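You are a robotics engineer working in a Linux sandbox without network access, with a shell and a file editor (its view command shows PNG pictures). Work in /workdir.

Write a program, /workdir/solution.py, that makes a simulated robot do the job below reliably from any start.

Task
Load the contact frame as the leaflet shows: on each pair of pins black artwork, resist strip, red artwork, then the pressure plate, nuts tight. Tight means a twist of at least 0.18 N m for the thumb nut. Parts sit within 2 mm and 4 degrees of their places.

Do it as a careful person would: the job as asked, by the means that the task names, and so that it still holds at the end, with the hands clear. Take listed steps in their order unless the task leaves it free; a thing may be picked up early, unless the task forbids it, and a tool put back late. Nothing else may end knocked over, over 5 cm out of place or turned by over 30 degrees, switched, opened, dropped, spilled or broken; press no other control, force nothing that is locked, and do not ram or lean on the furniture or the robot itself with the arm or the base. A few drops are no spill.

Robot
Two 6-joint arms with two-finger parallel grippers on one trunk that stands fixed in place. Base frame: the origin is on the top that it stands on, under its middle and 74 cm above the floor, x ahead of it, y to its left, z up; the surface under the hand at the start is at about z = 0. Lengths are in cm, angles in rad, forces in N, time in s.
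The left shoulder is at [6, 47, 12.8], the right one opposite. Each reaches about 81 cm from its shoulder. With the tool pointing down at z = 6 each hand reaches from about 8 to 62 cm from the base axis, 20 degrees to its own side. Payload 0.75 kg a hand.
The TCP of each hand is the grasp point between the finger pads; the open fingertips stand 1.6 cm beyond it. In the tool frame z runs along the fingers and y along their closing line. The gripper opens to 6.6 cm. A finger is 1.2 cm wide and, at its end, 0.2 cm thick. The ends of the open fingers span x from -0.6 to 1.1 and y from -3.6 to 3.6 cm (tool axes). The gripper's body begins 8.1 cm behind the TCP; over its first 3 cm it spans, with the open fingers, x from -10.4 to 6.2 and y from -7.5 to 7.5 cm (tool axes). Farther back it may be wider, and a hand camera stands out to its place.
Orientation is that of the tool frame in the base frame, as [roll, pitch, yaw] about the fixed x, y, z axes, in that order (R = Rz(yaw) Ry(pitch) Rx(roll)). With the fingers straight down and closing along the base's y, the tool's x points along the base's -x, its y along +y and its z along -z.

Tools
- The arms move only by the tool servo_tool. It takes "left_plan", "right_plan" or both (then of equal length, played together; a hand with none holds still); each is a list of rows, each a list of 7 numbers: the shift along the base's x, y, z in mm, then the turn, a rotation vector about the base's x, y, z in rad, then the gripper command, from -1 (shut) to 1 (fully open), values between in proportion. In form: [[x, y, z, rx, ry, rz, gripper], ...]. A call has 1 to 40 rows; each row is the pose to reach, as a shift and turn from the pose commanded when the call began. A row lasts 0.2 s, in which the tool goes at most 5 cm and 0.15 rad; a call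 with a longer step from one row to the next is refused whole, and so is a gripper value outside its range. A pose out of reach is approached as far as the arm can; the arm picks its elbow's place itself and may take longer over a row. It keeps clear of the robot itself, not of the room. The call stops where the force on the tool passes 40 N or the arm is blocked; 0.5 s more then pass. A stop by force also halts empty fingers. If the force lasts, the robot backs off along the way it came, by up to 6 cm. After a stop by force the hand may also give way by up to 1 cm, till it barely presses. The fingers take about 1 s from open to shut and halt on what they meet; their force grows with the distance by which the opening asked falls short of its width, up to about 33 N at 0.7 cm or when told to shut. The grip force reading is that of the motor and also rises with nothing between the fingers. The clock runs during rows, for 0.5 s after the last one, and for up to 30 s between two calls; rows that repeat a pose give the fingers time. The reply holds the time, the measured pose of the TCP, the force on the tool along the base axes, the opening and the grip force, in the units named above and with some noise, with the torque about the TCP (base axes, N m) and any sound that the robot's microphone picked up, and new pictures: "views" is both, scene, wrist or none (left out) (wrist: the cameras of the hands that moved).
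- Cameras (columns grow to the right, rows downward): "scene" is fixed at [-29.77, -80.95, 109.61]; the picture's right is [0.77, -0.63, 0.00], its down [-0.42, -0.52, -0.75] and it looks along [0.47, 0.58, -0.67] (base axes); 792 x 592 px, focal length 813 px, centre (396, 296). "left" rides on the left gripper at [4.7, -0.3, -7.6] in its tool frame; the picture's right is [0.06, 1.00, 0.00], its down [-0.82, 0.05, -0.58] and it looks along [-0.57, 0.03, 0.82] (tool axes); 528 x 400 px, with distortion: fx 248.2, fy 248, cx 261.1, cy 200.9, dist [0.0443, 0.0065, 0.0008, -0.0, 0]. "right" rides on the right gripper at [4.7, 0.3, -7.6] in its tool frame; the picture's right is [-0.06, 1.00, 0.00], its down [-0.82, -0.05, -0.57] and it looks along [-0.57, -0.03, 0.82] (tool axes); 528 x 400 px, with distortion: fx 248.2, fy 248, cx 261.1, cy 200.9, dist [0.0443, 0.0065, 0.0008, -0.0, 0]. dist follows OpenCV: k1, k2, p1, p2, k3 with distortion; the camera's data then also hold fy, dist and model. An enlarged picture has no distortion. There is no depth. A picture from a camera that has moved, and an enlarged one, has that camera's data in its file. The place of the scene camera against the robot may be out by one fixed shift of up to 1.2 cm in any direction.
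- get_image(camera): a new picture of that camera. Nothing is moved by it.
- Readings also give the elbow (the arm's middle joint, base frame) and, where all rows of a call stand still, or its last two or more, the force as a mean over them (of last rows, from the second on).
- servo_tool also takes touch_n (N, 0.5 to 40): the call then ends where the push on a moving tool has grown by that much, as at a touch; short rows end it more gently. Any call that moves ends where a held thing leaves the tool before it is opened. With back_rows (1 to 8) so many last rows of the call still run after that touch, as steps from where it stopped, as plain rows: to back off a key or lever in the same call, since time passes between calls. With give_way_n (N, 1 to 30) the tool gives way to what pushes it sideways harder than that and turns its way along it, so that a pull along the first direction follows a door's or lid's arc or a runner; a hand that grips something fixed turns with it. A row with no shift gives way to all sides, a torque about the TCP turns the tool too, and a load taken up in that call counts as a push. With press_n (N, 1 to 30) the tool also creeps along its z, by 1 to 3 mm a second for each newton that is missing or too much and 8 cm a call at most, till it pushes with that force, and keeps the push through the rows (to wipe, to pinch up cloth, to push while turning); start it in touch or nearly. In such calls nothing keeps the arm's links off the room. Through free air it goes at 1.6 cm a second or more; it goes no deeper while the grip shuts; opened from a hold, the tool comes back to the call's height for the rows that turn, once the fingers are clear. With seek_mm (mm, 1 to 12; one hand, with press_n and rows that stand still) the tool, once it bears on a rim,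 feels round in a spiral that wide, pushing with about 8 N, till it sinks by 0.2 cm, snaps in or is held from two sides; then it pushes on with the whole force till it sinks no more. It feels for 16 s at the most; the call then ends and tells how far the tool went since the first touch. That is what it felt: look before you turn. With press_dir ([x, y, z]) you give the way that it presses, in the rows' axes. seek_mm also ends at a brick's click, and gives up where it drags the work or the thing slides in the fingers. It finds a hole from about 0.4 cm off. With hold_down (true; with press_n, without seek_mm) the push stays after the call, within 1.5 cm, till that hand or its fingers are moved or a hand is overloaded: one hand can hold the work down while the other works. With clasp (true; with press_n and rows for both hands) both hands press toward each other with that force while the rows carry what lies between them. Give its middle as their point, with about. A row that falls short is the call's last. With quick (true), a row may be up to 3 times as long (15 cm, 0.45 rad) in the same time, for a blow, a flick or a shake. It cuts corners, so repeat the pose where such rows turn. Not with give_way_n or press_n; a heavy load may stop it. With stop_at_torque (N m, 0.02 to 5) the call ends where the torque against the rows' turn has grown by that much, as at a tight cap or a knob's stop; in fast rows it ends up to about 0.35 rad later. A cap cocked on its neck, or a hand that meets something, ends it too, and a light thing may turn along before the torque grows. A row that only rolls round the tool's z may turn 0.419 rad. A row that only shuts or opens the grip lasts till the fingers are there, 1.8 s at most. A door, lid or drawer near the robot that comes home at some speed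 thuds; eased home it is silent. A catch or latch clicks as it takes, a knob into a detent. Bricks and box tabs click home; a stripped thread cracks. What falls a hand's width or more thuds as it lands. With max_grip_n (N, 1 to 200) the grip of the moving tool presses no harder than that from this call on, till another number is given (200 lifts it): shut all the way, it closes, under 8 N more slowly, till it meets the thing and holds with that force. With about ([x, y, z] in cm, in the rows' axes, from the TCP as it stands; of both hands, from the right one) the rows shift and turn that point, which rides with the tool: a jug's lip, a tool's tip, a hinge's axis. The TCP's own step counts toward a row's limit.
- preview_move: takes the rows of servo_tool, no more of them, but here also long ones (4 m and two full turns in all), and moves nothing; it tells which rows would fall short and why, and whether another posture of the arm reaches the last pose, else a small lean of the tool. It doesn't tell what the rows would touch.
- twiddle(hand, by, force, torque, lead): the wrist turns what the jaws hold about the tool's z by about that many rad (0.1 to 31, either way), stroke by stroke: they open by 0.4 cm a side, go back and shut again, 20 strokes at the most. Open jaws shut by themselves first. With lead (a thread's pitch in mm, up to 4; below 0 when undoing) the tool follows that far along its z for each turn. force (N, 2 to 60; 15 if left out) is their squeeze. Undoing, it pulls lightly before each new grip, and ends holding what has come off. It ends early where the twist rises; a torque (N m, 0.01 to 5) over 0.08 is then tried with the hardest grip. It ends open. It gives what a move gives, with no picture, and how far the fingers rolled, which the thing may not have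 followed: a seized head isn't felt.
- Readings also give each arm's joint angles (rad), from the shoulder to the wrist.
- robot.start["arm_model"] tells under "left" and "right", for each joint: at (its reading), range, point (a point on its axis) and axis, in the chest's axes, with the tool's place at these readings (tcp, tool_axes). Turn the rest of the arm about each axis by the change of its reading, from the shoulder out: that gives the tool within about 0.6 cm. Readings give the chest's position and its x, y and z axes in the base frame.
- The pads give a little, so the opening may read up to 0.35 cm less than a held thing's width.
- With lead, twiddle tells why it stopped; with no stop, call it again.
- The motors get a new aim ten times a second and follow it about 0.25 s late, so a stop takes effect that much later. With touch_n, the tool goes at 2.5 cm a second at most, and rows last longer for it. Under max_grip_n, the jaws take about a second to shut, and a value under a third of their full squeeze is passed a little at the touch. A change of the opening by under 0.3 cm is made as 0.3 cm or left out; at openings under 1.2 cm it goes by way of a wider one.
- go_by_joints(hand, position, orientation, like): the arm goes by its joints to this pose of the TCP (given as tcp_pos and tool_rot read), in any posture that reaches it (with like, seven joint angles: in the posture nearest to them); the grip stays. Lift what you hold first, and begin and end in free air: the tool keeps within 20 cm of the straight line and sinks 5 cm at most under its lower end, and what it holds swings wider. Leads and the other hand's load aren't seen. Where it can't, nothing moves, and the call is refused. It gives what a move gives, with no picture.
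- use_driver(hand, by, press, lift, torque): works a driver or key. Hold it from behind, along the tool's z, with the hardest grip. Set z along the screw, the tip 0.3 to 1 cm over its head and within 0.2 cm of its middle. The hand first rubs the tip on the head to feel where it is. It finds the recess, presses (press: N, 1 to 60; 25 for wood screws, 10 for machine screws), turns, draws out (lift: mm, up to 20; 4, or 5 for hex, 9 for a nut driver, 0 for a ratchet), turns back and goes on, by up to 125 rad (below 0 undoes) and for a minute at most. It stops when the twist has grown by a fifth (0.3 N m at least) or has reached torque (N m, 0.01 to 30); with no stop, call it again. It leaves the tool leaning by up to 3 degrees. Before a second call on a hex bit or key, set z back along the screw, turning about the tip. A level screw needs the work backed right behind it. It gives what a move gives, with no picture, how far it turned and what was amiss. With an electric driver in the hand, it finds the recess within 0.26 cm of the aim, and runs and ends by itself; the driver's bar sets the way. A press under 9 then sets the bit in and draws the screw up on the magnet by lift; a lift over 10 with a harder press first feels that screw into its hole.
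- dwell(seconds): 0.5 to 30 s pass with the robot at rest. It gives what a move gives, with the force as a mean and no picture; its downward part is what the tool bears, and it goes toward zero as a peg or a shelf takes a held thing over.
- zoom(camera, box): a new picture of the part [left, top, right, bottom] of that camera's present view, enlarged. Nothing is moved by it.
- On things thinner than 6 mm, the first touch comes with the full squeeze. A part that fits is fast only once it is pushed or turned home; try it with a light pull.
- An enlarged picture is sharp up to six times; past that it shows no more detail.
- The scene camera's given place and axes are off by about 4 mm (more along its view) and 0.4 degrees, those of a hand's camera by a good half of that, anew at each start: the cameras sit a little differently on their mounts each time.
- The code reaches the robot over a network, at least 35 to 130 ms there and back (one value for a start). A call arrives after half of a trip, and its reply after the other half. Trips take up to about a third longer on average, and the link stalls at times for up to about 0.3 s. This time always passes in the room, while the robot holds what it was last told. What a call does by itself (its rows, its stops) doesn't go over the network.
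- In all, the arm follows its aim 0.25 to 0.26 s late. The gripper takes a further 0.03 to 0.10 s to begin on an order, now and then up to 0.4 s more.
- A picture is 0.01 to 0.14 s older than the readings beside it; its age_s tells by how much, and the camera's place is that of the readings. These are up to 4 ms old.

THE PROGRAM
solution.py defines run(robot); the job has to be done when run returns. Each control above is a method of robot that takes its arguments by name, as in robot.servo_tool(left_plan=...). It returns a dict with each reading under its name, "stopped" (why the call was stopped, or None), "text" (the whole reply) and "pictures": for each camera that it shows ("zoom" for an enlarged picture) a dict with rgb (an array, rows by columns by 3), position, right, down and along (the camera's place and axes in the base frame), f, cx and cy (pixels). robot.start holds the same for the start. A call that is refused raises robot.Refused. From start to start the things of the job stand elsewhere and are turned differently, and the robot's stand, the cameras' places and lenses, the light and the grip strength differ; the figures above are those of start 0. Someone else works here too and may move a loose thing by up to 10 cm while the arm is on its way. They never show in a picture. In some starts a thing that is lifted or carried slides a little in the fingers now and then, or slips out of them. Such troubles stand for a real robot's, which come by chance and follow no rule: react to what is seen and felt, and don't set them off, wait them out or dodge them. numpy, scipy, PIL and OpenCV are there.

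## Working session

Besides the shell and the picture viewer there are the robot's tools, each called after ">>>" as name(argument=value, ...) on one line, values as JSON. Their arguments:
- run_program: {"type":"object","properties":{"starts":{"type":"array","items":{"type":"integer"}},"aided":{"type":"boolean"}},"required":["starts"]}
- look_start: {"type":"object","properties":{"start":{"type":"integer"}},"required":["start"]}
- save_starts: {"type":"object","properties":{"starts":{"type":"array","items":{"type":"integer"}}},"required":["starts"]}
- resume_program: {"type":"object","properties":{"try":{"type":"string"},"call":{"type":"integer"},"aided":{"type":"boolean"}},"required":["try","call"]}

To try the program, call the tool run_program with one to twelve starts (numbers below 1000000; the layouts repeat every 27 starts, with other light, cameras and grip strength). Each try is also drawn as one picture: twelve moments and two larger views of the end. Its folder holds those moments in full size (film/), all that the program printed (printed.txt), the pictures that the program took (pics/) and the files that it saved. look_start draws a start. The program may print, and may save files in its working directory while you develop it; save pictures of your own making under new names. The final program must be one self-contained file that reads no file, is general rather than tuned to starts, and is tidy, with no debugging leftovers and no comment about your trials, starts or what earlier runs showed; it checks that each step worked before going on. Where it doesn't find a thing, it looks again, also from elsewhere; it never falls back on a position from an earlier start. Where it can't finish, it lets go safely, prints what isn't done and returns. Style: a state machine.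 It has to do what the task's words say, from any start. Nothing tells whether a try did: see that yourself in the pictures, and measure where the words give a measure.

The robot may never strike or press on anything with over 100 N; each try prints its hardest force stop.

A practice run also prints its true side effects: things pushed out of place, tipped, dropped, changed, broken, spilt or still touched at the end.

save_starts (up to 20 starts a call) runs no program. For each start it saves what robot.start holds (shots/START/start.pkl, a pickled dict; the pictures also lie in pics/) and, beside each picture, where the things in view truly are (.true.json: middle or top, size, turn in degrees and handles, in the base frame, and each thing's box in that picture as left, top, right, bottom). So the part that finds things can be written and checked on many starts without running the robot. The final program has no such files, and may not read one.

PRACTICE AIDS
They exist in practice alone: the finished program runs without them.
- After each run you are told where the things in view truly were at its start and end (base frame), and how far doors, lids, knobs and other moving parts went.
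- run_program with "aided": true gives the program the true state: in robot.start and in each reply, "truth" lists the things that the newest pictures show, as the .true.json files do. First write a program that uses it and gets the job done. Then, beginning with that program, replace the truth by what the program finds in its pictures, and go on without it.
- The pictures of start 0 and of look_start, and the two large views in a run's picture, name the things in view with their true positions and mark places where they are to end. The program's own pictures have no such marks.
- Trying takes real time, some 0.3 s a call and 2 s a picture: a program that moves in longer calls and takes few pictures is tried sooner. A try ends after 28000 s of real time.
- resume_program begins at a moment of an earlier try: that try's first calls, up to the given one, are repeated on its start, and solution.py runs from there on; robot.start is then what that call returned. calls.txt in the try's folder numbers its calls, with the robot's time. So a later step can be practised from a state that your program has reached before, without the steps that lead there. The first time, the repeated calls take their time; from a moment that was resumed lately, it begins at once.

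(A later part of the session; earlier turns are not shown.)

>>> run_program(starts=[1095,1096,1097,1098,1099,1100,1101,1102,1103,1104,1105,1106])

```text
start 1095: the program ran to its end; ended at 1119 s after 878 calls; force stops 0; side effects: none; picture: runs/127_start1095/film.png
truly, at the start (base frame, cm): register pin middle [19.9, 49.7, 2.1], turned 107.0 degrees; register pin middle [21.1, 45.9, 2.1], turned 107.0 degrees; register pin middle [22.2, 42.0, 2.1], turned 107.0 degrees; register pin middle [23.4, 38.2, 2.1], turned 107.0 degrees; bottom artwork middle [33.5, 41.9, 1.6], turned 0.0 degrees; resist strip middle [49.5, 41.9, 1.5], turned 0.0 degrees; top artwork middle [41.5, 41.9, 1.6], turned 0.0 degrees; bottom artwork middle [32.9, -4.3, 1.6], turned -14.0 degrees; resist strip middle [25.1, -2.4, 1.5], turned -14.0 degrees; top artwork middle [40.7, -6.2, 1.6], turned -14.0 degrees; pressure plate middle [46.6, 16.0, 1.7], turned -89.0 degrees; thumb nut middle [13.3, 33.2, 0.8], turned 27.0 degrees; thumb nut middle [22.1, -15.1, 0.8], turned -92.0 degrees; leaflet middle [59.9, -51.0, 13.3], turned -90.0 degrees; spacer sleeve middle [42.5, -33.0, 1.6], turned 90.0 degrees; spacer sleeve middle [36.5, -33.0, 1.6], turned 90.0 degrees
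truly, at the end (base frame, cm): register pin middle [25.4, 14.0, 2.9], turned 34.0 degrees; register pin middle [36.6, 14.0, 2.9], turned 56.0 degrees; register pin middle [25.4, 24.0, 2.9], turned 79.0 degrees; register pin middle [36.6, 24.0, 2.9], turned 146.0 degrees; bottom artwork middle [31.1, 23.9, 2.5], turned -90.0 degrees; resist strip middle [31.0, 23.9, 2.8], turned 90.0 degrees; top artwork middle [31.0, 24.0, 3.0], turned -90.0 degrees; bottom artwork middle [31.1, 14.1, 2.6], turned -90.0 degrees; resist strip middle [31.1, 14.1, 2.8], turned 90.0 degrees; top artwork middle [31.0, 14.1, 3.0], turned -90.0 degrees; pressure plate middle [31.0, 19.0, 4.9], turned 90.0 degrees; thumb nut middle [31.0, 29.0, 4.8], turned -19.0 degrees; thumb nut middle [31.0, 9.0, 4.8], turned 165.0 degrees; register pin holder middle [21.7, 44.0, 0.7], turned -73.0 degrees; artwork rest middle [41.5, 41.9, 0.7], turned -90.0 degrees; spacer sleeve middle [30.5, -33.0, 1.6], turned 90.0 degrees
The contact frame is loaded and its nuts are tight.

start 1096: the program ran to its end; ended at 1083 s after 932 calls; force stops 0; side effects: none; picture: runs/127_start1096/film.png
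truly, at the start (base frame, cm): bottom artwork middle [33.0, 44.2, 1.6], turned -6.0 degrees; resist strip middle [48.9, 42.4, 1.5], turned -6.0 degrees; top artwork middle [40.9, 43.3, 1.6], turned -6.0 degrees; bottom artwork middle [41.3, -7.0, 1.6], turned -1.0 degrees; resist strip middle [33.3, -6.8, 1.5], turned -1.0 degrees; top artwork middle [49.3, -7.1, 1.6], turned -1.0 degrees; pressure plate middle [48.0, 21.1, 1.7], turned -90.0 degrees; thumb nut middle [24.4, 1.1, 0.8], turned 32.0 degrees; thumb nut middle [16.5, -12.2, 0.8], turned 104.0 degrees; leaflet middle [59.9, -51.0, 13.3], turned -90.0 degrees; spacer sleeve middle [42.5, -33.0, 1.6], turned 90.0 degrees; spacer sleeve middle [36.5, -33.0, 1.6], turned 90.0 degrees; spacer sleeve middle [30.5, -33.0, 1.6], turned 90.0 degrees; artwork rest middle [40.9, 43.3, 0.7], turned -96.0 degrees; bellows cup middle [42.5, -27.5, 2.0], turned -90.0 degrees; bellows cup middle [36.5, -27.5, 2.0], turned -90.0 degrees
truly, at the end (base frame, cm): register pin middle [25.4, 14.0, 2.9], turned 44.0 degrees; register pin middle [36.6, 14.0, 2.9], turned 79.0 degrees; register pin middle [25.4, 24.0, 2.9], turned 91.0 degrees; register pin middle [36.6, 24.0, 2.9], turned 132.0 degrees; bottom artwork middle [31.0, 24.0, 2.5], turned -90.0 degrees; resist strip middle [31.1, 24.0, 2.8], turned -90.0 degrees; top artwork middle [31.1, 23.9, 3.0], turned -90.0 degrees; bottom artwork middle [31.1, 13.9, 2.6], turned -90.0 degrees; resist strip middle [31.1, 13.9, 2.8], turned -90.0 degrees; top artwork middle [31.1, 14.0, 3.0], turned -91.0 degrees; pressure plate middle [31.0, 18.9, 4.9], turned 90.0 degrees; thumb nut middle [31.0, 9.0, 4.8], turned 65.0 degrees; thumb nut middle [31.0, 29.0, 4.8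], turned -61.0 degrees; artwork rest middle [40.9, 43.3, 0.7], turned -96.0 degrees; spacer sleeve middle [30.5, -33.0, 1.6], turned 90.0 degrees; spacer sleeve middle [36.5, -33.0, 1.6], turned 90.0 degrees
The contact frame is loaded and its nuts are tight.

start 1097: the program ran to its end; ended at 1169 s after 933 calls; force stops 0; side effects: none; picture: runs/127_start1097/film.png
truly, at the start (base frame, cm): register pin middle [24.2, 49.0, 2.1], turned 77.0 degrees; register pin middle [23.3, 45.1, 2.1], turned 77.0 degrees; register pin middle [22.4, 41.2, 2.1], turned 77.0 degrees; register pin middle [21.6, 37.3, 2.1], turned 77.0 degrees; bottom artwork middle [31.5, 44.2, 1.6], turned 2.0 degrees; resist strip middle [47.5, 44.7, 1.5], turned 2.0 degrees; top artwork middle [39.5, 44.4, 1.6], turned 2.0 degrees; bottom artwork middle [36.7, -4.7, 1.6], turned -8.0 degrees; resist strip middle [28.8, -3.5, 1.5], turned -8.0 degrees; top artwork middle [44.6, -5.8, 1.6], turned -8.0 degrees; pressure plate middle [45.2, 16.8, 1.7], turned -91.0 degrees; thumb nut middle [19.2, -12.4, 0.8], turned 170.0 degrees; thumb nut middle [25.2, -15.5, 0.8], turned 158.0 degrees; artwork rest middle [36.7, -4.7, 0.7], turned -98.0 degrees; contact frame base middle [31.0, 19.0, 2.7], turned -90.0 degrees; register pin holder middle [22.9, 43.1, 0.7], turned -103.0 degrees
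truly, at the end (base frame, cm): register pin middle [36.5, 24.0, 2.9], turned 48.0 degrees; register pin middle [36.6, 14.0, 2.9], turned 33.0 degrees; register pin middle [25.4, 14.0, 2.9], turned 34.0 degrees; register pin middle [25.3, 24.0, 2.9], turned 56.0 degrees; bottom artwork middle [30.9, 24.1, 2.5], turned 90.0 degrees; resist strip middle [30.9, 24.1, 2.8], turned 90.0 degrees; top artwork middle [30.9, 24.0, 3.0], turned -89.0 degrees; bottom artwork middle [31.0, 14.0, 2.6], turned -90.0 degrees; resist strip middle [31.0, 14.0, 2.8], turned -90.0 degrees; top artwork middle [31.0, 14.0, 3.0], turned -90.0 degrees; pressure plate middle [30.9, 19.1, 4.9], turned 90.0 degrees; thumb nut middle [31.0, 9.0, 4.8], turned 150.0 degrees; thumb nut middle [30.9, 29.0, 4.8], turned -38.0 degrees; artwork rest middle [39.5, 44.4, 0.7], turned -88.0 degrees; register pin holder middle [23.0, 43.1, 0.7], turned -103.0 degrees; spacer sleeve middle [30.5, -33.0, 1.6], turned 90.0 degrees
The contact frame is loaded and its nuts are tight.

start 1098: the program ran to its end; ended at 1062 s after 875 calls; force stops 0; side effects: none; picture: runs/127_start1098/film.png
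truly, at the start (base frame, cm): register pin middle [15.9, 38.4, 2.1], turned 98.0 degrees; register pin middle [16.5, 34.4, 2.1], turned 98.0 degrees; register pin middle [17.0, 30.5, 2.1], turned 98.0 degrees; register pin middle [17.6, 26.5, 2.1], turned 98.0 degrees; bottom artwork middle [32.5, 45.4, 1.6], turned -11.0 degrees; resist strip middle [48.2, 42.4, 1.5], turned -11.0 degrees; top artwork middle [40.3, 43.9, 1.6], turned -11.0 degrees; bottom artwork middle [34.4, -3.1, 1.6], turned -3.0 degrees; resist strip middle [26.5, -2.6, 1.5], turned -3.0 degrees; top artwork middle [42.4, -3.5, 1.6], turned -3.0 degrees; pressure plate middle [45.9, 19.4, 1.7], turned -86.0 degrees; thumb nut middle [10.2, 11.0, 0.8], turned -78.0 degrees; thumb nut middle [16.2, 8.3, 0.8], turned -15.0 degrees; leaflet middle [59.9, -51.0, 13.3], turned -90.0 degrees; spacer sleeve middle [42.5, -33.0, 1.6], turned 90.0 degrees; spacer sleeve middle [36.5, -33.0, 1.6], turned 90.0 degrees
truly, at the end (base frame, cm): register pin middle [25.4, 14.0, 2.9], turned 79.0 degrees; register pin middle [36.6, 14.0, 2.9], turned 134.0 degrees; register pin middle [25.4, 24.0, 2.9], turned 136.0 degrees; register pin middle [36.6, 24.0, 2.9], turned 146.0 degrees; bottom artwork middle [31.0, 24.0, 2.5], turned -90.0 degrees; resist strip middle [31.0, 24.0, 2.8], turned -90.0 degrees; top artwork middle [31.1, 24.0, 3.0], turned -90.0 degrees; bottom artwork middle [31.0, 14.0, 2.6], turned -90.0 degrees; resist strip middle [31.0, 14.0, 2.8], turned -90.0 degrees; top artwork middle [31.0, 14.0, 3.0], turned -90.0 degrees; pressure plate middle [31.0, 19.0, 4.9], turned 90.0 degrees; thumb nut middle [31.0, 29.0, 4.8], turned 152.0 degrees; thumb nut middle [31.0, 9.0, 4.8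], turned -29.0 degrees; artwork rest middle [40.3, 43.9, 0.7], turned -101.0 degrees; spacer sleeve middle [30.5, -33.0, 1.6], turned 90.0 degrees; spacer sleeve middle [36.5, -33.0, 1.6], turned 90.0 degrees
The contact frame is loaded and its nuts are tight.

start 1099: the program ran to its end; ended at 1384 s after 1209 calls; force stops 0; side effects: none; picture: runs/127_start1099/film.png
truly, at the start (base frame, cm): register pin middle [23.3, 50.8, 2.1], turned 77.0 degrees; register pin middle [22.4, 46.9, 2.1], turned 77.0 degrees; register pin middle [21.6, 43.0, 2.1], turned 77.0 degrees; register pin middle [20.7, 39.1, 2.1], turned 77.0 degrees; bottom artwork middle [33.6, 43.7, 1.6], turned -7.0 degrees; resist strip middle [49.4, 41.7, 1.5], turned -7.0 degrees; top artwork middle [41.5, 42.7, 1.6], turned -7.0 degrees; bottom artwork middle [41.7, -2.7, 1.6], turned 5.0 degrees; resist strip middle [33.7, -3.4, 1.5], turned 5.0 degrees; top artwork middle [49.6, -2.0, 1.6], turned 5.0 degrees; pressure plate middle [46.6, 18.9, 1.7], turned -98.0 degrees; thumb nut middle [12.4, 13.1, 0.8], turned -115.0 degrees; thumb nut middle [46.1, -14.2, 0.8], turned -153.0 degrees; leaflet middle [59.9, -51.0, 13.3], turned -90.0 degrees; spacer sleeve middle [42.5, -33.0, 1.6], turned 90.0 degrees; spacer sleeve middle [36.5, -33.0, 1.6], turned 90.0 degrees
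truly, at the end (base frame, cm): register pin middle [36.6, 24.0, 2.9], turned 34.0 degrees; register pin middle [25.4, 24.0, 2.9], turned 34.0 degrees; register pin middle [25.4, 14.0, 2.9], turned 34.0 degrees; register pin middle [36.6, 14.0, 2.9], turned 56.0 degrees; bottom artwork middle [31.0, 23.9, 2.5], turned -90.0 degrees; resist strip middle [31.0, 23.9, 2.8], turned -90.0 degrees; top artwork middle [30.9, 23.9, 3.0], turned -90.0 degrees; resist strip middle [31.0, 14.0, 2.8], turned -90.0 degrees; top artwork middle [31.0, 14.0, 3.0], turned -90.0 degrees; pressure plate middle [31.0, 19.0, 4.9], turned 90.0 degrees; thumb nut middle [31.0, 9.0, 4.8], turned -112.0 degrees; thumb nut middle [31.0, 29.0, 4.8], turned 156.0 degrees; artwork rest middle [41.5, 42.7, 0.7], turned -97.0 degrees; register pin holder middle [21.8, 45.1, 0.7], turned -103.0 degrees; spacer sleeve middle [36.5, -33.0, 1.6], turned 90.0 degrees; spacer sleeve middle [30.5, -33.0, 1.6], turned 90.0 degrees
The contact frame is loaded and its nuts are tight.

start 1100: the program ran to its end; ended at 1194 s after 990 calls; force stops 0; side effects: none; picture: runs/127_start1100/film.png
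truly, at the start (base frame, cm): register pin middle [25.8, 48.1, 2.1], turned 90.0 degrees; register pin middle [25.8, 44.1, 2.1], turned 90.0 degrees; register pin middle [25.8, 40.1, 2.1], turned 90.0 degrees; register pin middle [25.8, 36.1, 2.1], turned 90.0 degrees; bottom artwork middle [33.0, 46.0, 1.6], turned -3.0 degrees; resist strip middle [49.0, 45.2, 1.5], turned -3.0 degrees; top artwork middle [41.0, 45.6, 1.6], turned -3.0 degrees; bottom artwork middle [39.9, -3.7, 1.6], turned 5.0 degrees; resist strip middle [31.9, -4.3, 1.5], turned 5.0 degrees; top artwork middle [47.9, -3.0, 1.6], turned 5.0 degrees; pressure plate middle [47.5, 21.5, 1.7], turned -90.0 degrees; thumb nut middle [50.3, -13.7, 0.8], turned -163.0 degrees; thumb nut middle [8.2, 9.1, 0.8], turned -83.0 degrees; leaflet middle [59.9, -51.0, 13.3], turned -90.0 degrees; spacer sleeve middle [42.5, -33.0, 1.6], turned 90.0 degrees; spacer sleeve middle [36.5, -33.0, 1.6], turned 90.0 degrees
truly, at the end (base frame, cm): register pin middle [25.4, 14.0, 2.9], turned 34.0 degrees; register pin middle [36.6, 14.0, 2.9], turned 56.0 degrees; register pin middle [25.4, 24.0, 2.9], turned 56.0 degrees; register pin middle [36.6, 24.0, 2.9], turned 79.0 degrees; bottom artwork middle [31.0, 24.0, 2.5], turned 90.0 degrees; resist strip middle [31.0, 23.9, 2.8], turned 90.0 degrees; top artwork middle [31.0, 24.0, 3.0], turned 90.0 degrees; bottom artwork middle [31.0, 14.1, 2.6], turned -90.0 degrees; resist strip middle [31.0, 14.1, 2.8], turned -90.0 degrees; top artwork middle [31.0, 14.0, 3.0], turned -90.0 degrees; pressure plate middle [31.0, 18.9, 4.9], turned 90.0 degrees; thumb nut middle [30.9, 29.0, 4.8], turned -169.0 degrees; thumb nut middle [31.0, 9.0, 4.8], turned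 -157.0 degrees; register pin holder middle [25.8, 42.1, 0.7], turned -90.0 degrees; artwork rest middle [41.0, 45.6, 0.7], turned -93.0 degrees; spacer sleeve middle [30.5, -33.0, 1.6], turned 90.0 degrees
PICK: the left hand is held off [32.5 -5.4  2.4]
The contact frame is loaded and its nuts are tight.

start 1101: the program ran to its end; ended at 1210 s after 985 calls; force stops 0; side effects: none; picture: runs/127_start1101/film.png
truly, at the start (base frame, cm): register pin middle [19.8, 36.4, 2.1], turned 84.0 degrees; register pin middle [19.4, 32.4, 2.1], turned 84.0 degrees; register pin middle [19.0, 28.4, 2.1], turned 84.0 degrees; register pin middle [18.6, 24.4, 2.1], turned 84.0 degrees; bottom artwork middle [31.8, 45.4, 1.6], turned 0.0 degrees; resist strip middle [47.8, 45.5, 1.5], turned 0.0 degrees; top artwork middle [39.8, 45.5, 1.6], turned 0.0 degrees; bottom artwork middle [40.1, -5.9, 1.6], turned -2.0 degrees; resist strip middle [32.1, -5.6, 1.5], turned -2.0 degrees; top artwork middle [48.1, -6.2, 1.6], turned -2.0 degrees; pressure plate middle [46.6, 17.3, 1.7], turned -99.0 degrees; thumb nut middle [25.3, -11.3, 0.8], turned 10.0 degrees; thumb nut middle [10.4, -1.7, 0.8], turned 143.0 degrees; leaflet middle [59.9, -51.0, 13.3], turned -90.0 degrees; spacer sleeve middle [42.5, -33.0, 1.6], turned 90.0 degrees; spacer sleeve middle [36.5, -33.0, 1.6], turned 90.0 degrees
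truly, at the end (base frame, cm): register pin middle [25.4, 14.0, 2.9], turned 56.0 degrees; register pin middle [36.6, 14.0, 2.9], turned 169.0 degrees; register pin middle [25.4, 24.0, 2.9], turned 139.0 degrees; register pin middle [36.6, 24.0, 2.9], turned 146.0 degrees; bottom artwork middle [31.0, 24.0, 2.5], turned -90.0 degrees; resist strip middle [31.0, 24.0, 2.8], turned -90.0 degrees; top artwork middle [30.9, 24.0, 3.0], turned 90.0 degrees; resist strip middle [31.0, 13.9, 2.8], turned -90.0 degrees; top artwork middle [31.0, 13.9, 3.0], turned -90.0 degrees; pressure plate middle [31.0, 18.9, 4.9], turned 90.0 degrees; thumb nut middle [31.0, 9.0, 4.8], turned -102.0 degrees; thumb nut middle [31.0, 29.0, 4.8], turned 22.0 degrees; artwork rest middle [39.8, 45.5, 0.7], turned -90.0 degrees; spacer sleeve middle [30.5, -33.0, 1.6], turned 90.0 degrees; spacer sleeve middle [36.5, -33.0, 1.6], turned 90.0 degrees; spacer sleeve middle [42.5, -33.0, 1.6], turned 90.0 degrees
PICK: the resist strip has left the fingers
PICK: the left hand stopped: stopped in row 1 (left hand): the held thing left the tool; the commanded pose is now the measured one
The contact frame is loaded and its nuts are tight.

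start 1102: the program ran to its end; ended at 1313 s after 977 calls; force stops 0; side effects: none; picture: runs/127_start1102/film.png
truly, at the start (base frame, cm): register pin middle [17.9, 41.0, 2.1], turned 70.0 degrees; register pin middle [16.6, 37.2, 2.1], turned 70.0 degrees; register pin middle [15.2, 33.5, 2.1], turned 70.0 degrees; register pin middle [13.8, 29.7, 2.1], turned 70.0 degrees; bottom artwork middle [32.8, 41.6, 1.6], turned 13.0 degrees; resist strip middle [48.4, 45.1, 1.5], turned 13.0 degrees; top artwork middle [40.6, 43.4, 1.6], turned 13.0 degrees; bottom artwork middle [47.9, -6.1, 1.6], turned 16.0 degrees; resist strip middle [40.3, -8.3, 1.5], turned 16.0 degrees; top artwork middle [55.6, -3.9, 1.6], turned 16.0 degrees; pressure plate middle [47.3, 22.0, 1.7], turned -85.0 degrees; thumb nut middle [21.7, -11.6, 0.8], turned 108.0 degrees; thumb nut middle [16.5, 23.8, 0.8], turned 128.0 degrees; leaflet middle [59.9, -51.0, 13.3], turned -90.0 degrees; spacer sleeve middle [42.5, -33.0, 1.6], turned 90.0 degrees; spacer sleeve middle [36.5, -33.0, 1.6], turned 90.0 degrees
truly, at the end (base frame, cm): register pin middle [25.4, 14.0, 2.9], turned 34.0 degrees; register pin middle [36.6, 14.0, 2.9], turned 79.0 degrees; register pin middle [25.4, 24.0, 2.9], turned 79.0 degrees; register pin middle [36.6, 24.0, 2.9], turned 89.0 degrees; resist strip middle [31.0, 24.1, 2.8], turned 90.0 degrees; top artwork middle [31.0, 24.0, 3.0], turned 90.0 degrees; resist strip middle [31.1, 14.1, 2.8], turned 90.0 degrees; top artwork middle [31.0, 14.0, 3.0], turned 90.0 degrees; pressure plate middle [30.9, 19.0, 4.9], turned 90.0 degrees; thumb nut middle [31.0, 29.0, 4.8], turned -83.0 degrees; thumb nut middle [31.0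, 9.0, 4.8], turned 151.0 degrees; artwork rest middle [40.6, 43.4, 0.7], turned -77.0 degrees; spacer sleeve middle [36.5, -33.0, 1.6], turned 90.0 degrees; spacer sleeve middle [30.5, -33.0, 1.6], turned 90.0 degrees; spacer sleeve middle [42.5, -33.0, 1.6], turned 90.0 degrees; bellows cup middle [36.5, -27.5, 2.0], turned -90.0 degrees
PICK: the left hand is held off [53.   1.5  1.9]
The contact frame is loaded and its nuts are tight.

start 1103: the program ran to its end; ended at 1142 s after 879 calls; force stops 0; side effects: none; picture: runs/127_start1103/film.png
truly, at the start (base frame, cm): register pin middle [19.0, 35.2, 2.1], turned 81.0 degrees; register pin middle [18.3, 31.2, 2.1], turned 81.0 degrees; register pin middle [17.7, 27.2, 2.1], turned 81.0 degrees; register pin middle [17.1, 23.3, 2.1], turned 81.0 degrees; bottom artwork middle [34.2, 46.5, 1.6], turned 1.0 degrees; resist strip middle [50.2, 46.7, 1.5], turned 1.0 degrees; top artwork middle [42.2, 46.6, 1.6], turned 1.0 degrees; bottom artwork middle [34.7, -3.7, 1.6], turned -5.0 degrees; resist strip middle [26.7, -3.0, 1.5], turned -5.0 degrees; top artwork middle [42.7, -4.5, 1.6], turned -5.0 degrees; pressure plate middle [47.6, 21.4, 1.7], turned -91.0 degrees; thumb nut middle [20.0, -12.0, 0.8], turned 93.0 degrees; thumb nut middle [49.8, -5.2, 0.8], turned -8.0 degrees; leaflet middle [59.9, -51.0, 13.3], turned -90.0 degrees; spacer sleeve middle [42.5, -33.0, 1.6], turned 90.0 degrees; spacer sleeve middle [36.5, -33.0, 1.6], turned 90.0 degrees
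truly, at the end (base frame, cm): register pin middle [25.4, 14.0, 2.9], turned 124.0 degrees; register pin middle [36.6, 14.0, 2.9], turned 136.0 degrees; register pin middle [25.4, 24.0, 2.9], turned 138.0 degrees; register pin middle [36.6, 24.0, 2.9], turned 124.0 degrees; bottom artwork middle [31.0, 24.0, 2.5], turned 90.0 degrees; resist strip middle [31.0, 24.0, 2.8], turned 90.0 degrees; top artwork middle [31.0, 23.9, 3.0], turned 90.0 degrees; bottom artwork middle [31.0, 14.0, 2.6], turned 90.0 degrees; resist strip middle [31.1, 14.0, 2.8], turned -90.0 degrees; top artwork middle [31.0, 14.0, 3.0], turned 90.0 degrees; pressure plate middle [30.9, 19.0, 4.9], turned 90.0 degrees; thumb nut middle [31.0, 29.0, 4.8], turned -61.0 degrees; thumb nut middle [31.0, 9.0, 4.8], turned 1.0 degrees; artwork rest middle [42.2, 46.6, 0.7], turned -89.0 degrees; spacer sleeve middle [30.5, -33.0, 1.6], turned 90.0 degrees; spacer sleeve middle [36.5, -33.0, 1.6], turned 90.0 degrees
The contact frame is loaded and its nuts are tight.

start 1104: the program ran to its end; ended at 1393 s after 1051 calls; force stops 0; side effects: none; picture: runs/127_start1104/film.png
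truly, at the start (base frame, cm): register pin middle [24.4, 50.2, 2.1], turned 70.0 degrees; register pin middle [23.0, 46.4, 2.1], turned 70.0 degrees; register pin middle [21.6, 42.6, 2.1], turned 70.0 degrees; register pin middle [20.3, 38.9, 2.1], turned 70.0 degrees; bottom artwork middle [33.1, 46.1, 1.6], turned -7.0 degrees; resist strip middle [49.0, 44.1, 1.5], turned -7.0 degrees; top artwork middle [41.0, 45.1, 1.6], turned -7.0 degrees; bottom artwork middle [40.5, -4.5, 1.6], turned 0.0 degrees; resist strip middle [32.5, -4.5, 1.5], turned 0.0 degrees; top artwork middle [48.5, -4.5, 1.6], turned 0.0 degrees; pressure plate middle [45.9, 15.9, 1.7], turned -87.0 degrees; thumb nut middle [17.5, 28.2, 0.8], turned -168.0 degrees; thumb nut middle [43.1, -15.7, 0.8], turned 124.0 degrees; leaflet middle [59.9, -51.0, 13.3], turned -90.0 degrees; spacer sleeve middle [42.5, -33.0, 1.6], turned 90.0 degrees; spacer sleeve middle [36.5, -33.0, 1.6], turned 90.0 degrees
truly, at the end (base frame, cm): register pin middle [36.5, 24.0, 2.9], turned 34.0 degrees; register pin middle [25.3, 24.1, 2.9], turned 34.0 degrees; register pin middle [25.2, 14.1, 2.9], turned 42.0 degrees; register pin middle [36.5, 14.0, 2.9], turned 46.0 degrees; bottom artwork middle [30.9, 24.0, 2.5], turned -90.0 degrees; resist strip middle [30.9, 24.0, 2.8], turned -90.0 degrees; top artwork middle [31.0, 24.0, 3.0], turned -90.0 degrees; resist strip middle [30.9, 14.0, 2.8], turned -90.0 degrees; top artwork middle [30.9, 14.0, 3.0], turned 90.0 degrees; pressure plate middle [30.9, 19.1, 4.9], turned 90.0 degrees; thumb nut middle [30.8, 9.0, 4.8], turned -129.0 degrees; thumb nut middle [31.0, 29.0, 4.8], turned -165.0 degrees; register pin holder middle [22.4, 44.6, 0.7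], turned -110.0 degrees; artwork rest middle [41.0, 45.1, 0.7], turned -97.0 degrees; spacer sleeve middle [30.5, -33.0, 1.6], turned 90.0 degrees; spacer sleeve middle [36.5, -33.0, 1.6], turned 90.0 degrees
PICK: the thumb nut is not seen at [ 43.3 -16.3   0. ]
The contact frame is loaded and its nuts are tight.

start 1105: the program ran to its end; ended at 1393 s after 1110 calls; force stops 0; side effects: none; picture: runs/127_start1105/film.png
truly, at the start (base frame, cm): register pin middle [14.0, 37.0, 2.1], turned 55.0 degrees; register pin middle [11.7, 33.7, 2.1], turned 55.0 degrees; register pin middle [9.4, 30.4, 2.1], turned 55.0 degrees; register pin middle [7.1, 27.2, 2.1], turned 55.0 degrees; bottom artwork middle [32.5, 42.5, 1.6], turned 0.0 degrees; resist strip middle [48.5, 42.5, 1.5], turned 0.0 degrees; top artwork middle [40.5, 42.5, 1.6], turned 0.0 degrees; bottom artwork middle [39.4, -9.5, 1.6], turned 1.0 degrees; resist strip middle [31.4, -9.7, 1.5], turned 1.0 degrees; top artwork middle [47.4, -9.3, 1.6], turned 1.0 degrees; pressure plate middle [46.6, 21.9, 1.7], turned -86.0 degrees; thumb nut middle [18.3, 19.9, 0.8], turned -27.0 degrees; thumb nut middle [25.8, 1.4, 0.8], turned 79.0 degrees; leaflet middle [59.9, -51.0, 13.3], turned -90.0 degrees; spacer sleeve middle [42.5, -33.0, 1.6], turned 90.0 degrees; spacer sleeve middle [36.5, -33.0, 1.6], turned 90.0 degrees
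truly, at the end (base frame, cm): register pin middle [25.4, 14.0, 2.9], turned 34.0 degrees; register pin middle [36.6, 14.0, 2.9], turned 79.0 degrees; register pin middle [25.4, 24.0, 2.9], turned 56.0 degrees; register pin middle [36.6, 24.0, 2.9], turned 11.0 degrees; bottom artwork middle [31.0, 23.9, 2.5], turned -90.0 degrees; resist strip middle [31.0, 24.0, 2.8], turned 90.0 degrees; top artwork middle [31.0, 24.0, 3.0], turned -90.0 degrees; bottom artwork middle [31.0, 14.1, 2.6], turned -90.0 degrees; resist strip middle [31.0, 14.1, 2.8], turned -90.0 degrees; top artwork middle [30.9, 14.1, 3.0], turned 90.0 degrees; pressure plate middle [30.9, 18.9, 4.9], turned 90.0 degrees; thumb nut middle [31.0, 29.0, 4.8], turned -69.0 degrees; thumb nut middle [31.0, 9.0, 4.8], turned 126.0 degrees; artwork rest middle [40.5, 42.5, 0.7], turned -90.0 degrees; spacer sleeve middle [30.5, -33.0, 1.6], turned 90.0 degrees; spacer sleeve middle [36.5, -33.0, 1.6], turned 90.0 degrees
PICK: the right hand stopped: stopped in row 1 (right hand): the held thing left the tool; the commanded pose is now the measured one
PICK: the thumb nut is not seen at [25.  1.  0.]
The contact frame is loaded and its nuts are tight.

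start 1106: the program ran to its end; ended at 1040 s after 860 calls; force stops 0; side effects: none; picture: runs/127_start1106/film.png
truly, at the start (base frame, cm): register pin middle [15.6, 36.2, 2.1], turned 81.0 degrees; register pin middle [14.9, 32.3, 2.1], turned 81.0 degrees; register pin middle [14.3, 28.3, 2.1], turned 81.0 degrees; register pin middle [13.6, 24.4, 2.1], turned 81.0 degrees; bottom artwork middle [32.2, 41.2, 1.6], turned 1.0 degrees; resist strip middle [48.2, 41.3, 1.5], turned 1.0 degrees; top artwork middle [40.2, 41.2, 1.6], turned 1.0 degrees; bottom artwork middle [38.2, -7.1, 1.6], turned 13.0 degrees; resist strip middle [30.4, -8.9, 1.5], turned 13.0 degrees; top artwork middle [46.0, -5.4, 1.6], turned 13.0 degrees; pressure plate middle [47.4, 19.8, 1.7], turned -96.0 degrees; thumb nut middle [22.6, 2.5, 0.8], turned 56.0 degrees; thumb nut middle [12.1, 15.0, 0.8], turned 116.0 degrees; leaflet middle [59.9, -51.0, 13.3], turned -90.0 degrees; spacer sleeve middle [42.5, -33.0, 1.6], turned 90.0 degrees; spacer sleeve middle [36.5, -33.0, 1.6], turned 90.0 degrees
truly, at the end (base frame, cm): register pin middle [25.2, 14.1, 2.9], turned 56.0 degrees; register pin middle [36.4, 14.0, 2.9], turned 79.0 degrees; register pin middle [25.3, 24.1, 2.9], turned 89.0 degrees; register pin middle [36.5, 24.0, 2.9], turned 93.0 degrees; bottom artwork middle [30.9, 24.1, 2.5], turned -91.0 degrees; resist strip middle [31.0, 24.0, 2.8], turned 89.0 degrees; top artwork middle [30.9, 24.0, 3.0], turned -90.0 degrees; bottom artwork middle [30.8, 14.0, 2.6], turned -90.0 degrees; resist strip middle [30.8, 14.0, 2.8], turned -90.0 degrees; top artwork middle [30.8, 14.0, 3.0], turned -90.0 degrees; pressure plate middle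 [30.8, 19.1, 4.9], turned 90.0 degrees; thumb nut middle [30.8, 9.0, 4.8], turned 99.0 degrees; thumb nut middle [31.0, 29.0, 4.8], turned 1.0 degrees; artwork rest middle [40.2, 41.2, 0.7], turned -89.0 degrees; spacer sleeve middle [30.5, -33.0, 1.6], turned 90.0 degrees; spacer sleeve middle [36.5, -33.0, 1.6], turned 90.0 degrees
The contact frame is loaded and its nuts are tight.
```

View /workdir/runs/127_start1102/film.png

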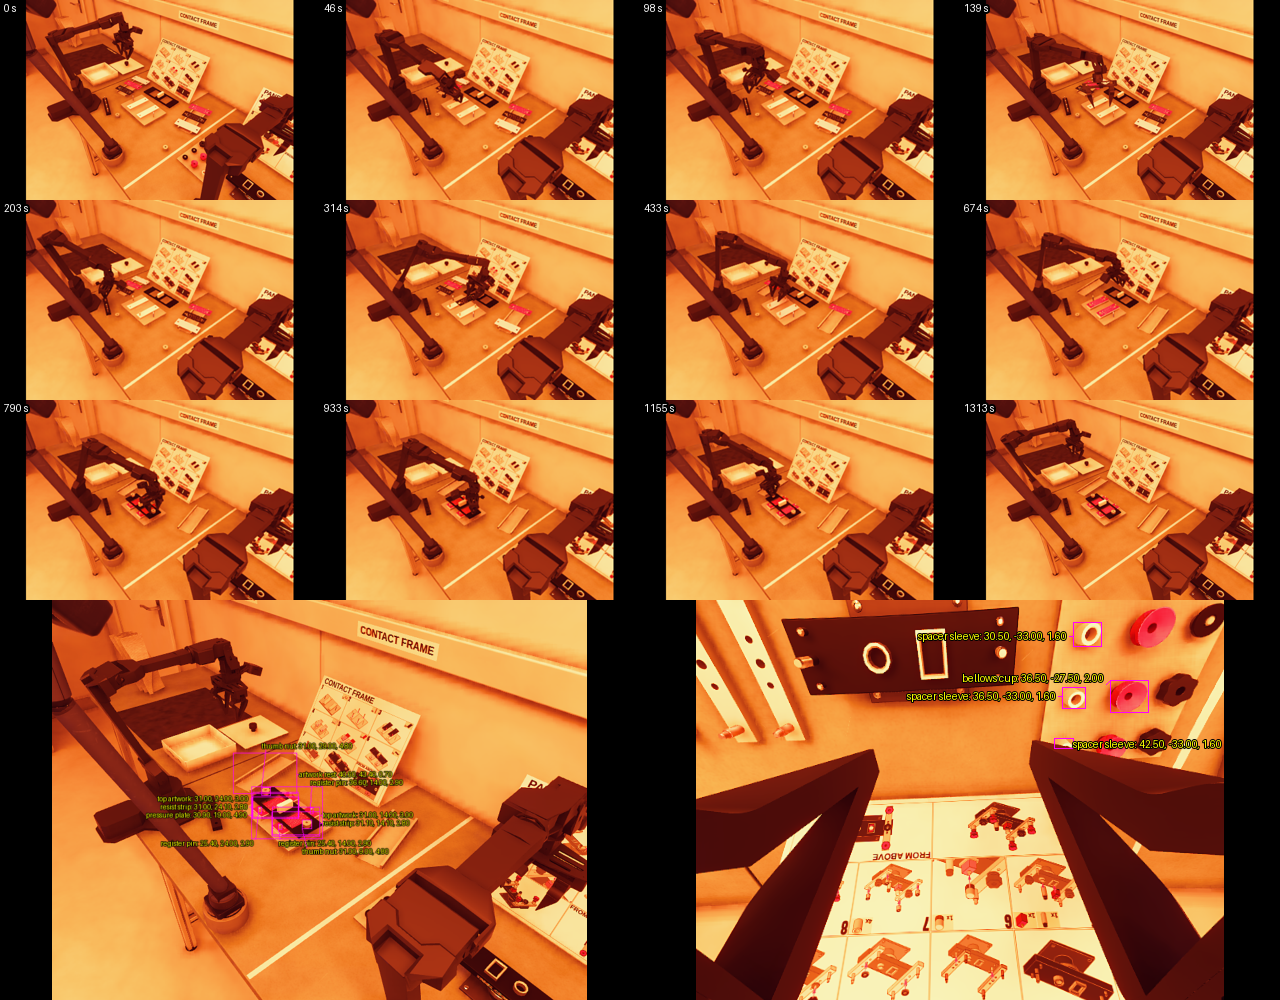

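```bash
cd /workdir && for s in 1099 1101 1102 1104 1105; do echo "== $s"; ls runs/127_start$s; cat runs/127_start$s/printed.txt | tail -8; done; ls runs/127_start1102/film; ls runs/127_start1102/pics | tail -12; grep -n -i "twiddle" runs/127_start1102/calls.txt | tail -8 | cut -c1-400
```

```text
== 1099
calls.txt
film
film.png
pics
printed.txt
solution.py
The contact frame is loaded and its nuts are tight.
== 1101
calls.txt
film
film.png
pics
printed.txt
solution.py
PICK: the resist strip has left the fingers
PICK: the left hand stopped: stopped in row 1 (left hand): the held thing left the tool; the commanded pose is now the measured one
The contact frame is loaded and its nuts are tight.
== 1102
calls.txt
film
film.png
pics
printed.txt
solution.py
PICK: the left hand is held off [53.   1.5  1.9]
The contact frame is loaded and its nuts are tight.
== 1104
calls.txt
film
film.png
pics
printed.txt
solution.py
PICK: the thumb nut is not seen at [ 43.3 -16.3   0. ]
The contact frame is loaded and its nuts are tight.
== 1105
calls.txt
film
film.png
pics
printed.txt
solution.py
PICK: the right hand stopped: stopped in row 1 (right hand): the held thing left the tool; the commanded pose is now the measured one
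PICK: the thumb nut is not seen at [25.  1.  0.]
The contact frame is loaded and its nuts are tight.
00_0s.png
01_46s.png
02_98s.png
03_139s.png
04_203s.png
05_314s.png
06_433s.png
07_674s.png
08_790s.png
09_933s.png
10_1155s.png
11_1313s.png
982_zoom.json
982_zoom.png
989_left.json
989_left.png
992_left.json
992_left.png
993_zoom.json
993_zoom.png
998_left.json
998_left.png
999_zoom.json
999_zoom.png
```

```bash
cd /workdir && grep -n -B22 -A4 "is held off" solution.py; head -c 900 runs/127_start1102/calls.txt; echo; for s in 1100 1101 1102 1105; do echo "== $s"; grep -n -i -E "stopped|thud|left the tool|blocked" runs/127_start$s/calls.txt | cut -c1-200 | grep -v -i "touch" | head -8; done
```

```text
1115-        route = [q for a, b in zip(stops, stops[1:]) for q in self.route(a, b, stride=4)]
1116-        plan = self.plan([self.slack.command(q) for q in route[:40]])
1117-        return "every row is in reach" in self.robot.preview_move(**plan)["text"]
1118-
1119-    def miss(self, T, points=(FINGERTIP,)):
1120-        """The largest sideways and vertical distances of these tool points from where T has them."""
1121-        gaps = apply(T, points) - apply(self.tool, points)
1122-        return np.linalg.norm(gaps[:, :2], axis=1).max(), np.abs(gaps[:, 2]).max()
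1123-
1124-    def settle(self, T, points=(FINGERTIP,), sideways=0.08, vertical=0.15, touching=False):
1125-        """Goes to T and corrects till the tool is there within the tolerances, or gives up near it.
1126-
1127-        With touching, a finger may meet the bench somewhat before that.
1128-        """
1129-        slack = copy.deepcopy(self.slack)
1130-        for tries in range(8):
1131-            excess = np.subtract(self.miss(T, points), (sideways, vertical))
1132-            if excess.max() <= 0:
1133-                return
1134-            if tries > 2 and np.any(excess > (0.3, 0.8 if touching else 0.3)):
1135-                self.slack = slack
1136-                self.shunned.append(T)
1137:                raise Trouble(f"the {self.side} hand is held off {T[:3, 3].round(1)}")
1138-            self.go(T, touching=touching)
1139-
1140-    def dip_slope(self, point):
1141-        """How a tool point moves for each radian of the shoulder alone."""
1 1.4 s servo_tool
2 3.2 s servo_tool
3 3.4 s get_image
4 5.3 s preview_move
5 7.9 s servo_tool
6 9.0 s dwell
7 9.1 s get_image
8 10.2 s preview_move
9 16.2 s servo_tool
10 17.4 s dwell
11 17.5 s get_image
12 18.3 s preview_move
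13 26.8 s servo_tool
14 27.6 s servo_tool
15 28.7 s dwell
16 28.8 s get_image
17 29.6 s preview_move
18 30.4 s servo_tool
19 38.7 s servo_tool
20 39.5 s servo_tool
21 40.6 s dwell
22 40.7 s get_image
23 41.2 s preview_move
24 42.1 s servo_tool
25 45.7 s servo_tool
26 46.5 s servo_tool
27 47.6 s dwell
28 47.8 s get_image
29 48.3 s preview_move
30 49.1 s servo_tool
31 52.0 s servo_tool
32 53.1 s dwell
33 53.2 s get_image
34 53.8 s preview_move
35 60.3 s servo_tool
36 61.4 s dwell
37 61.5 s get_image
38 62.1 s preview_move
39 65.3 s servo_tool
40 66.2 s servo_tool
41 67.3 s dwell
42 67.4 s get_image
43 67.9 s preview_move
44 68.9 s servo_tool
45 73.3 s servo_tool
46
== 1100
== 1101
== 1102
== 1105
```

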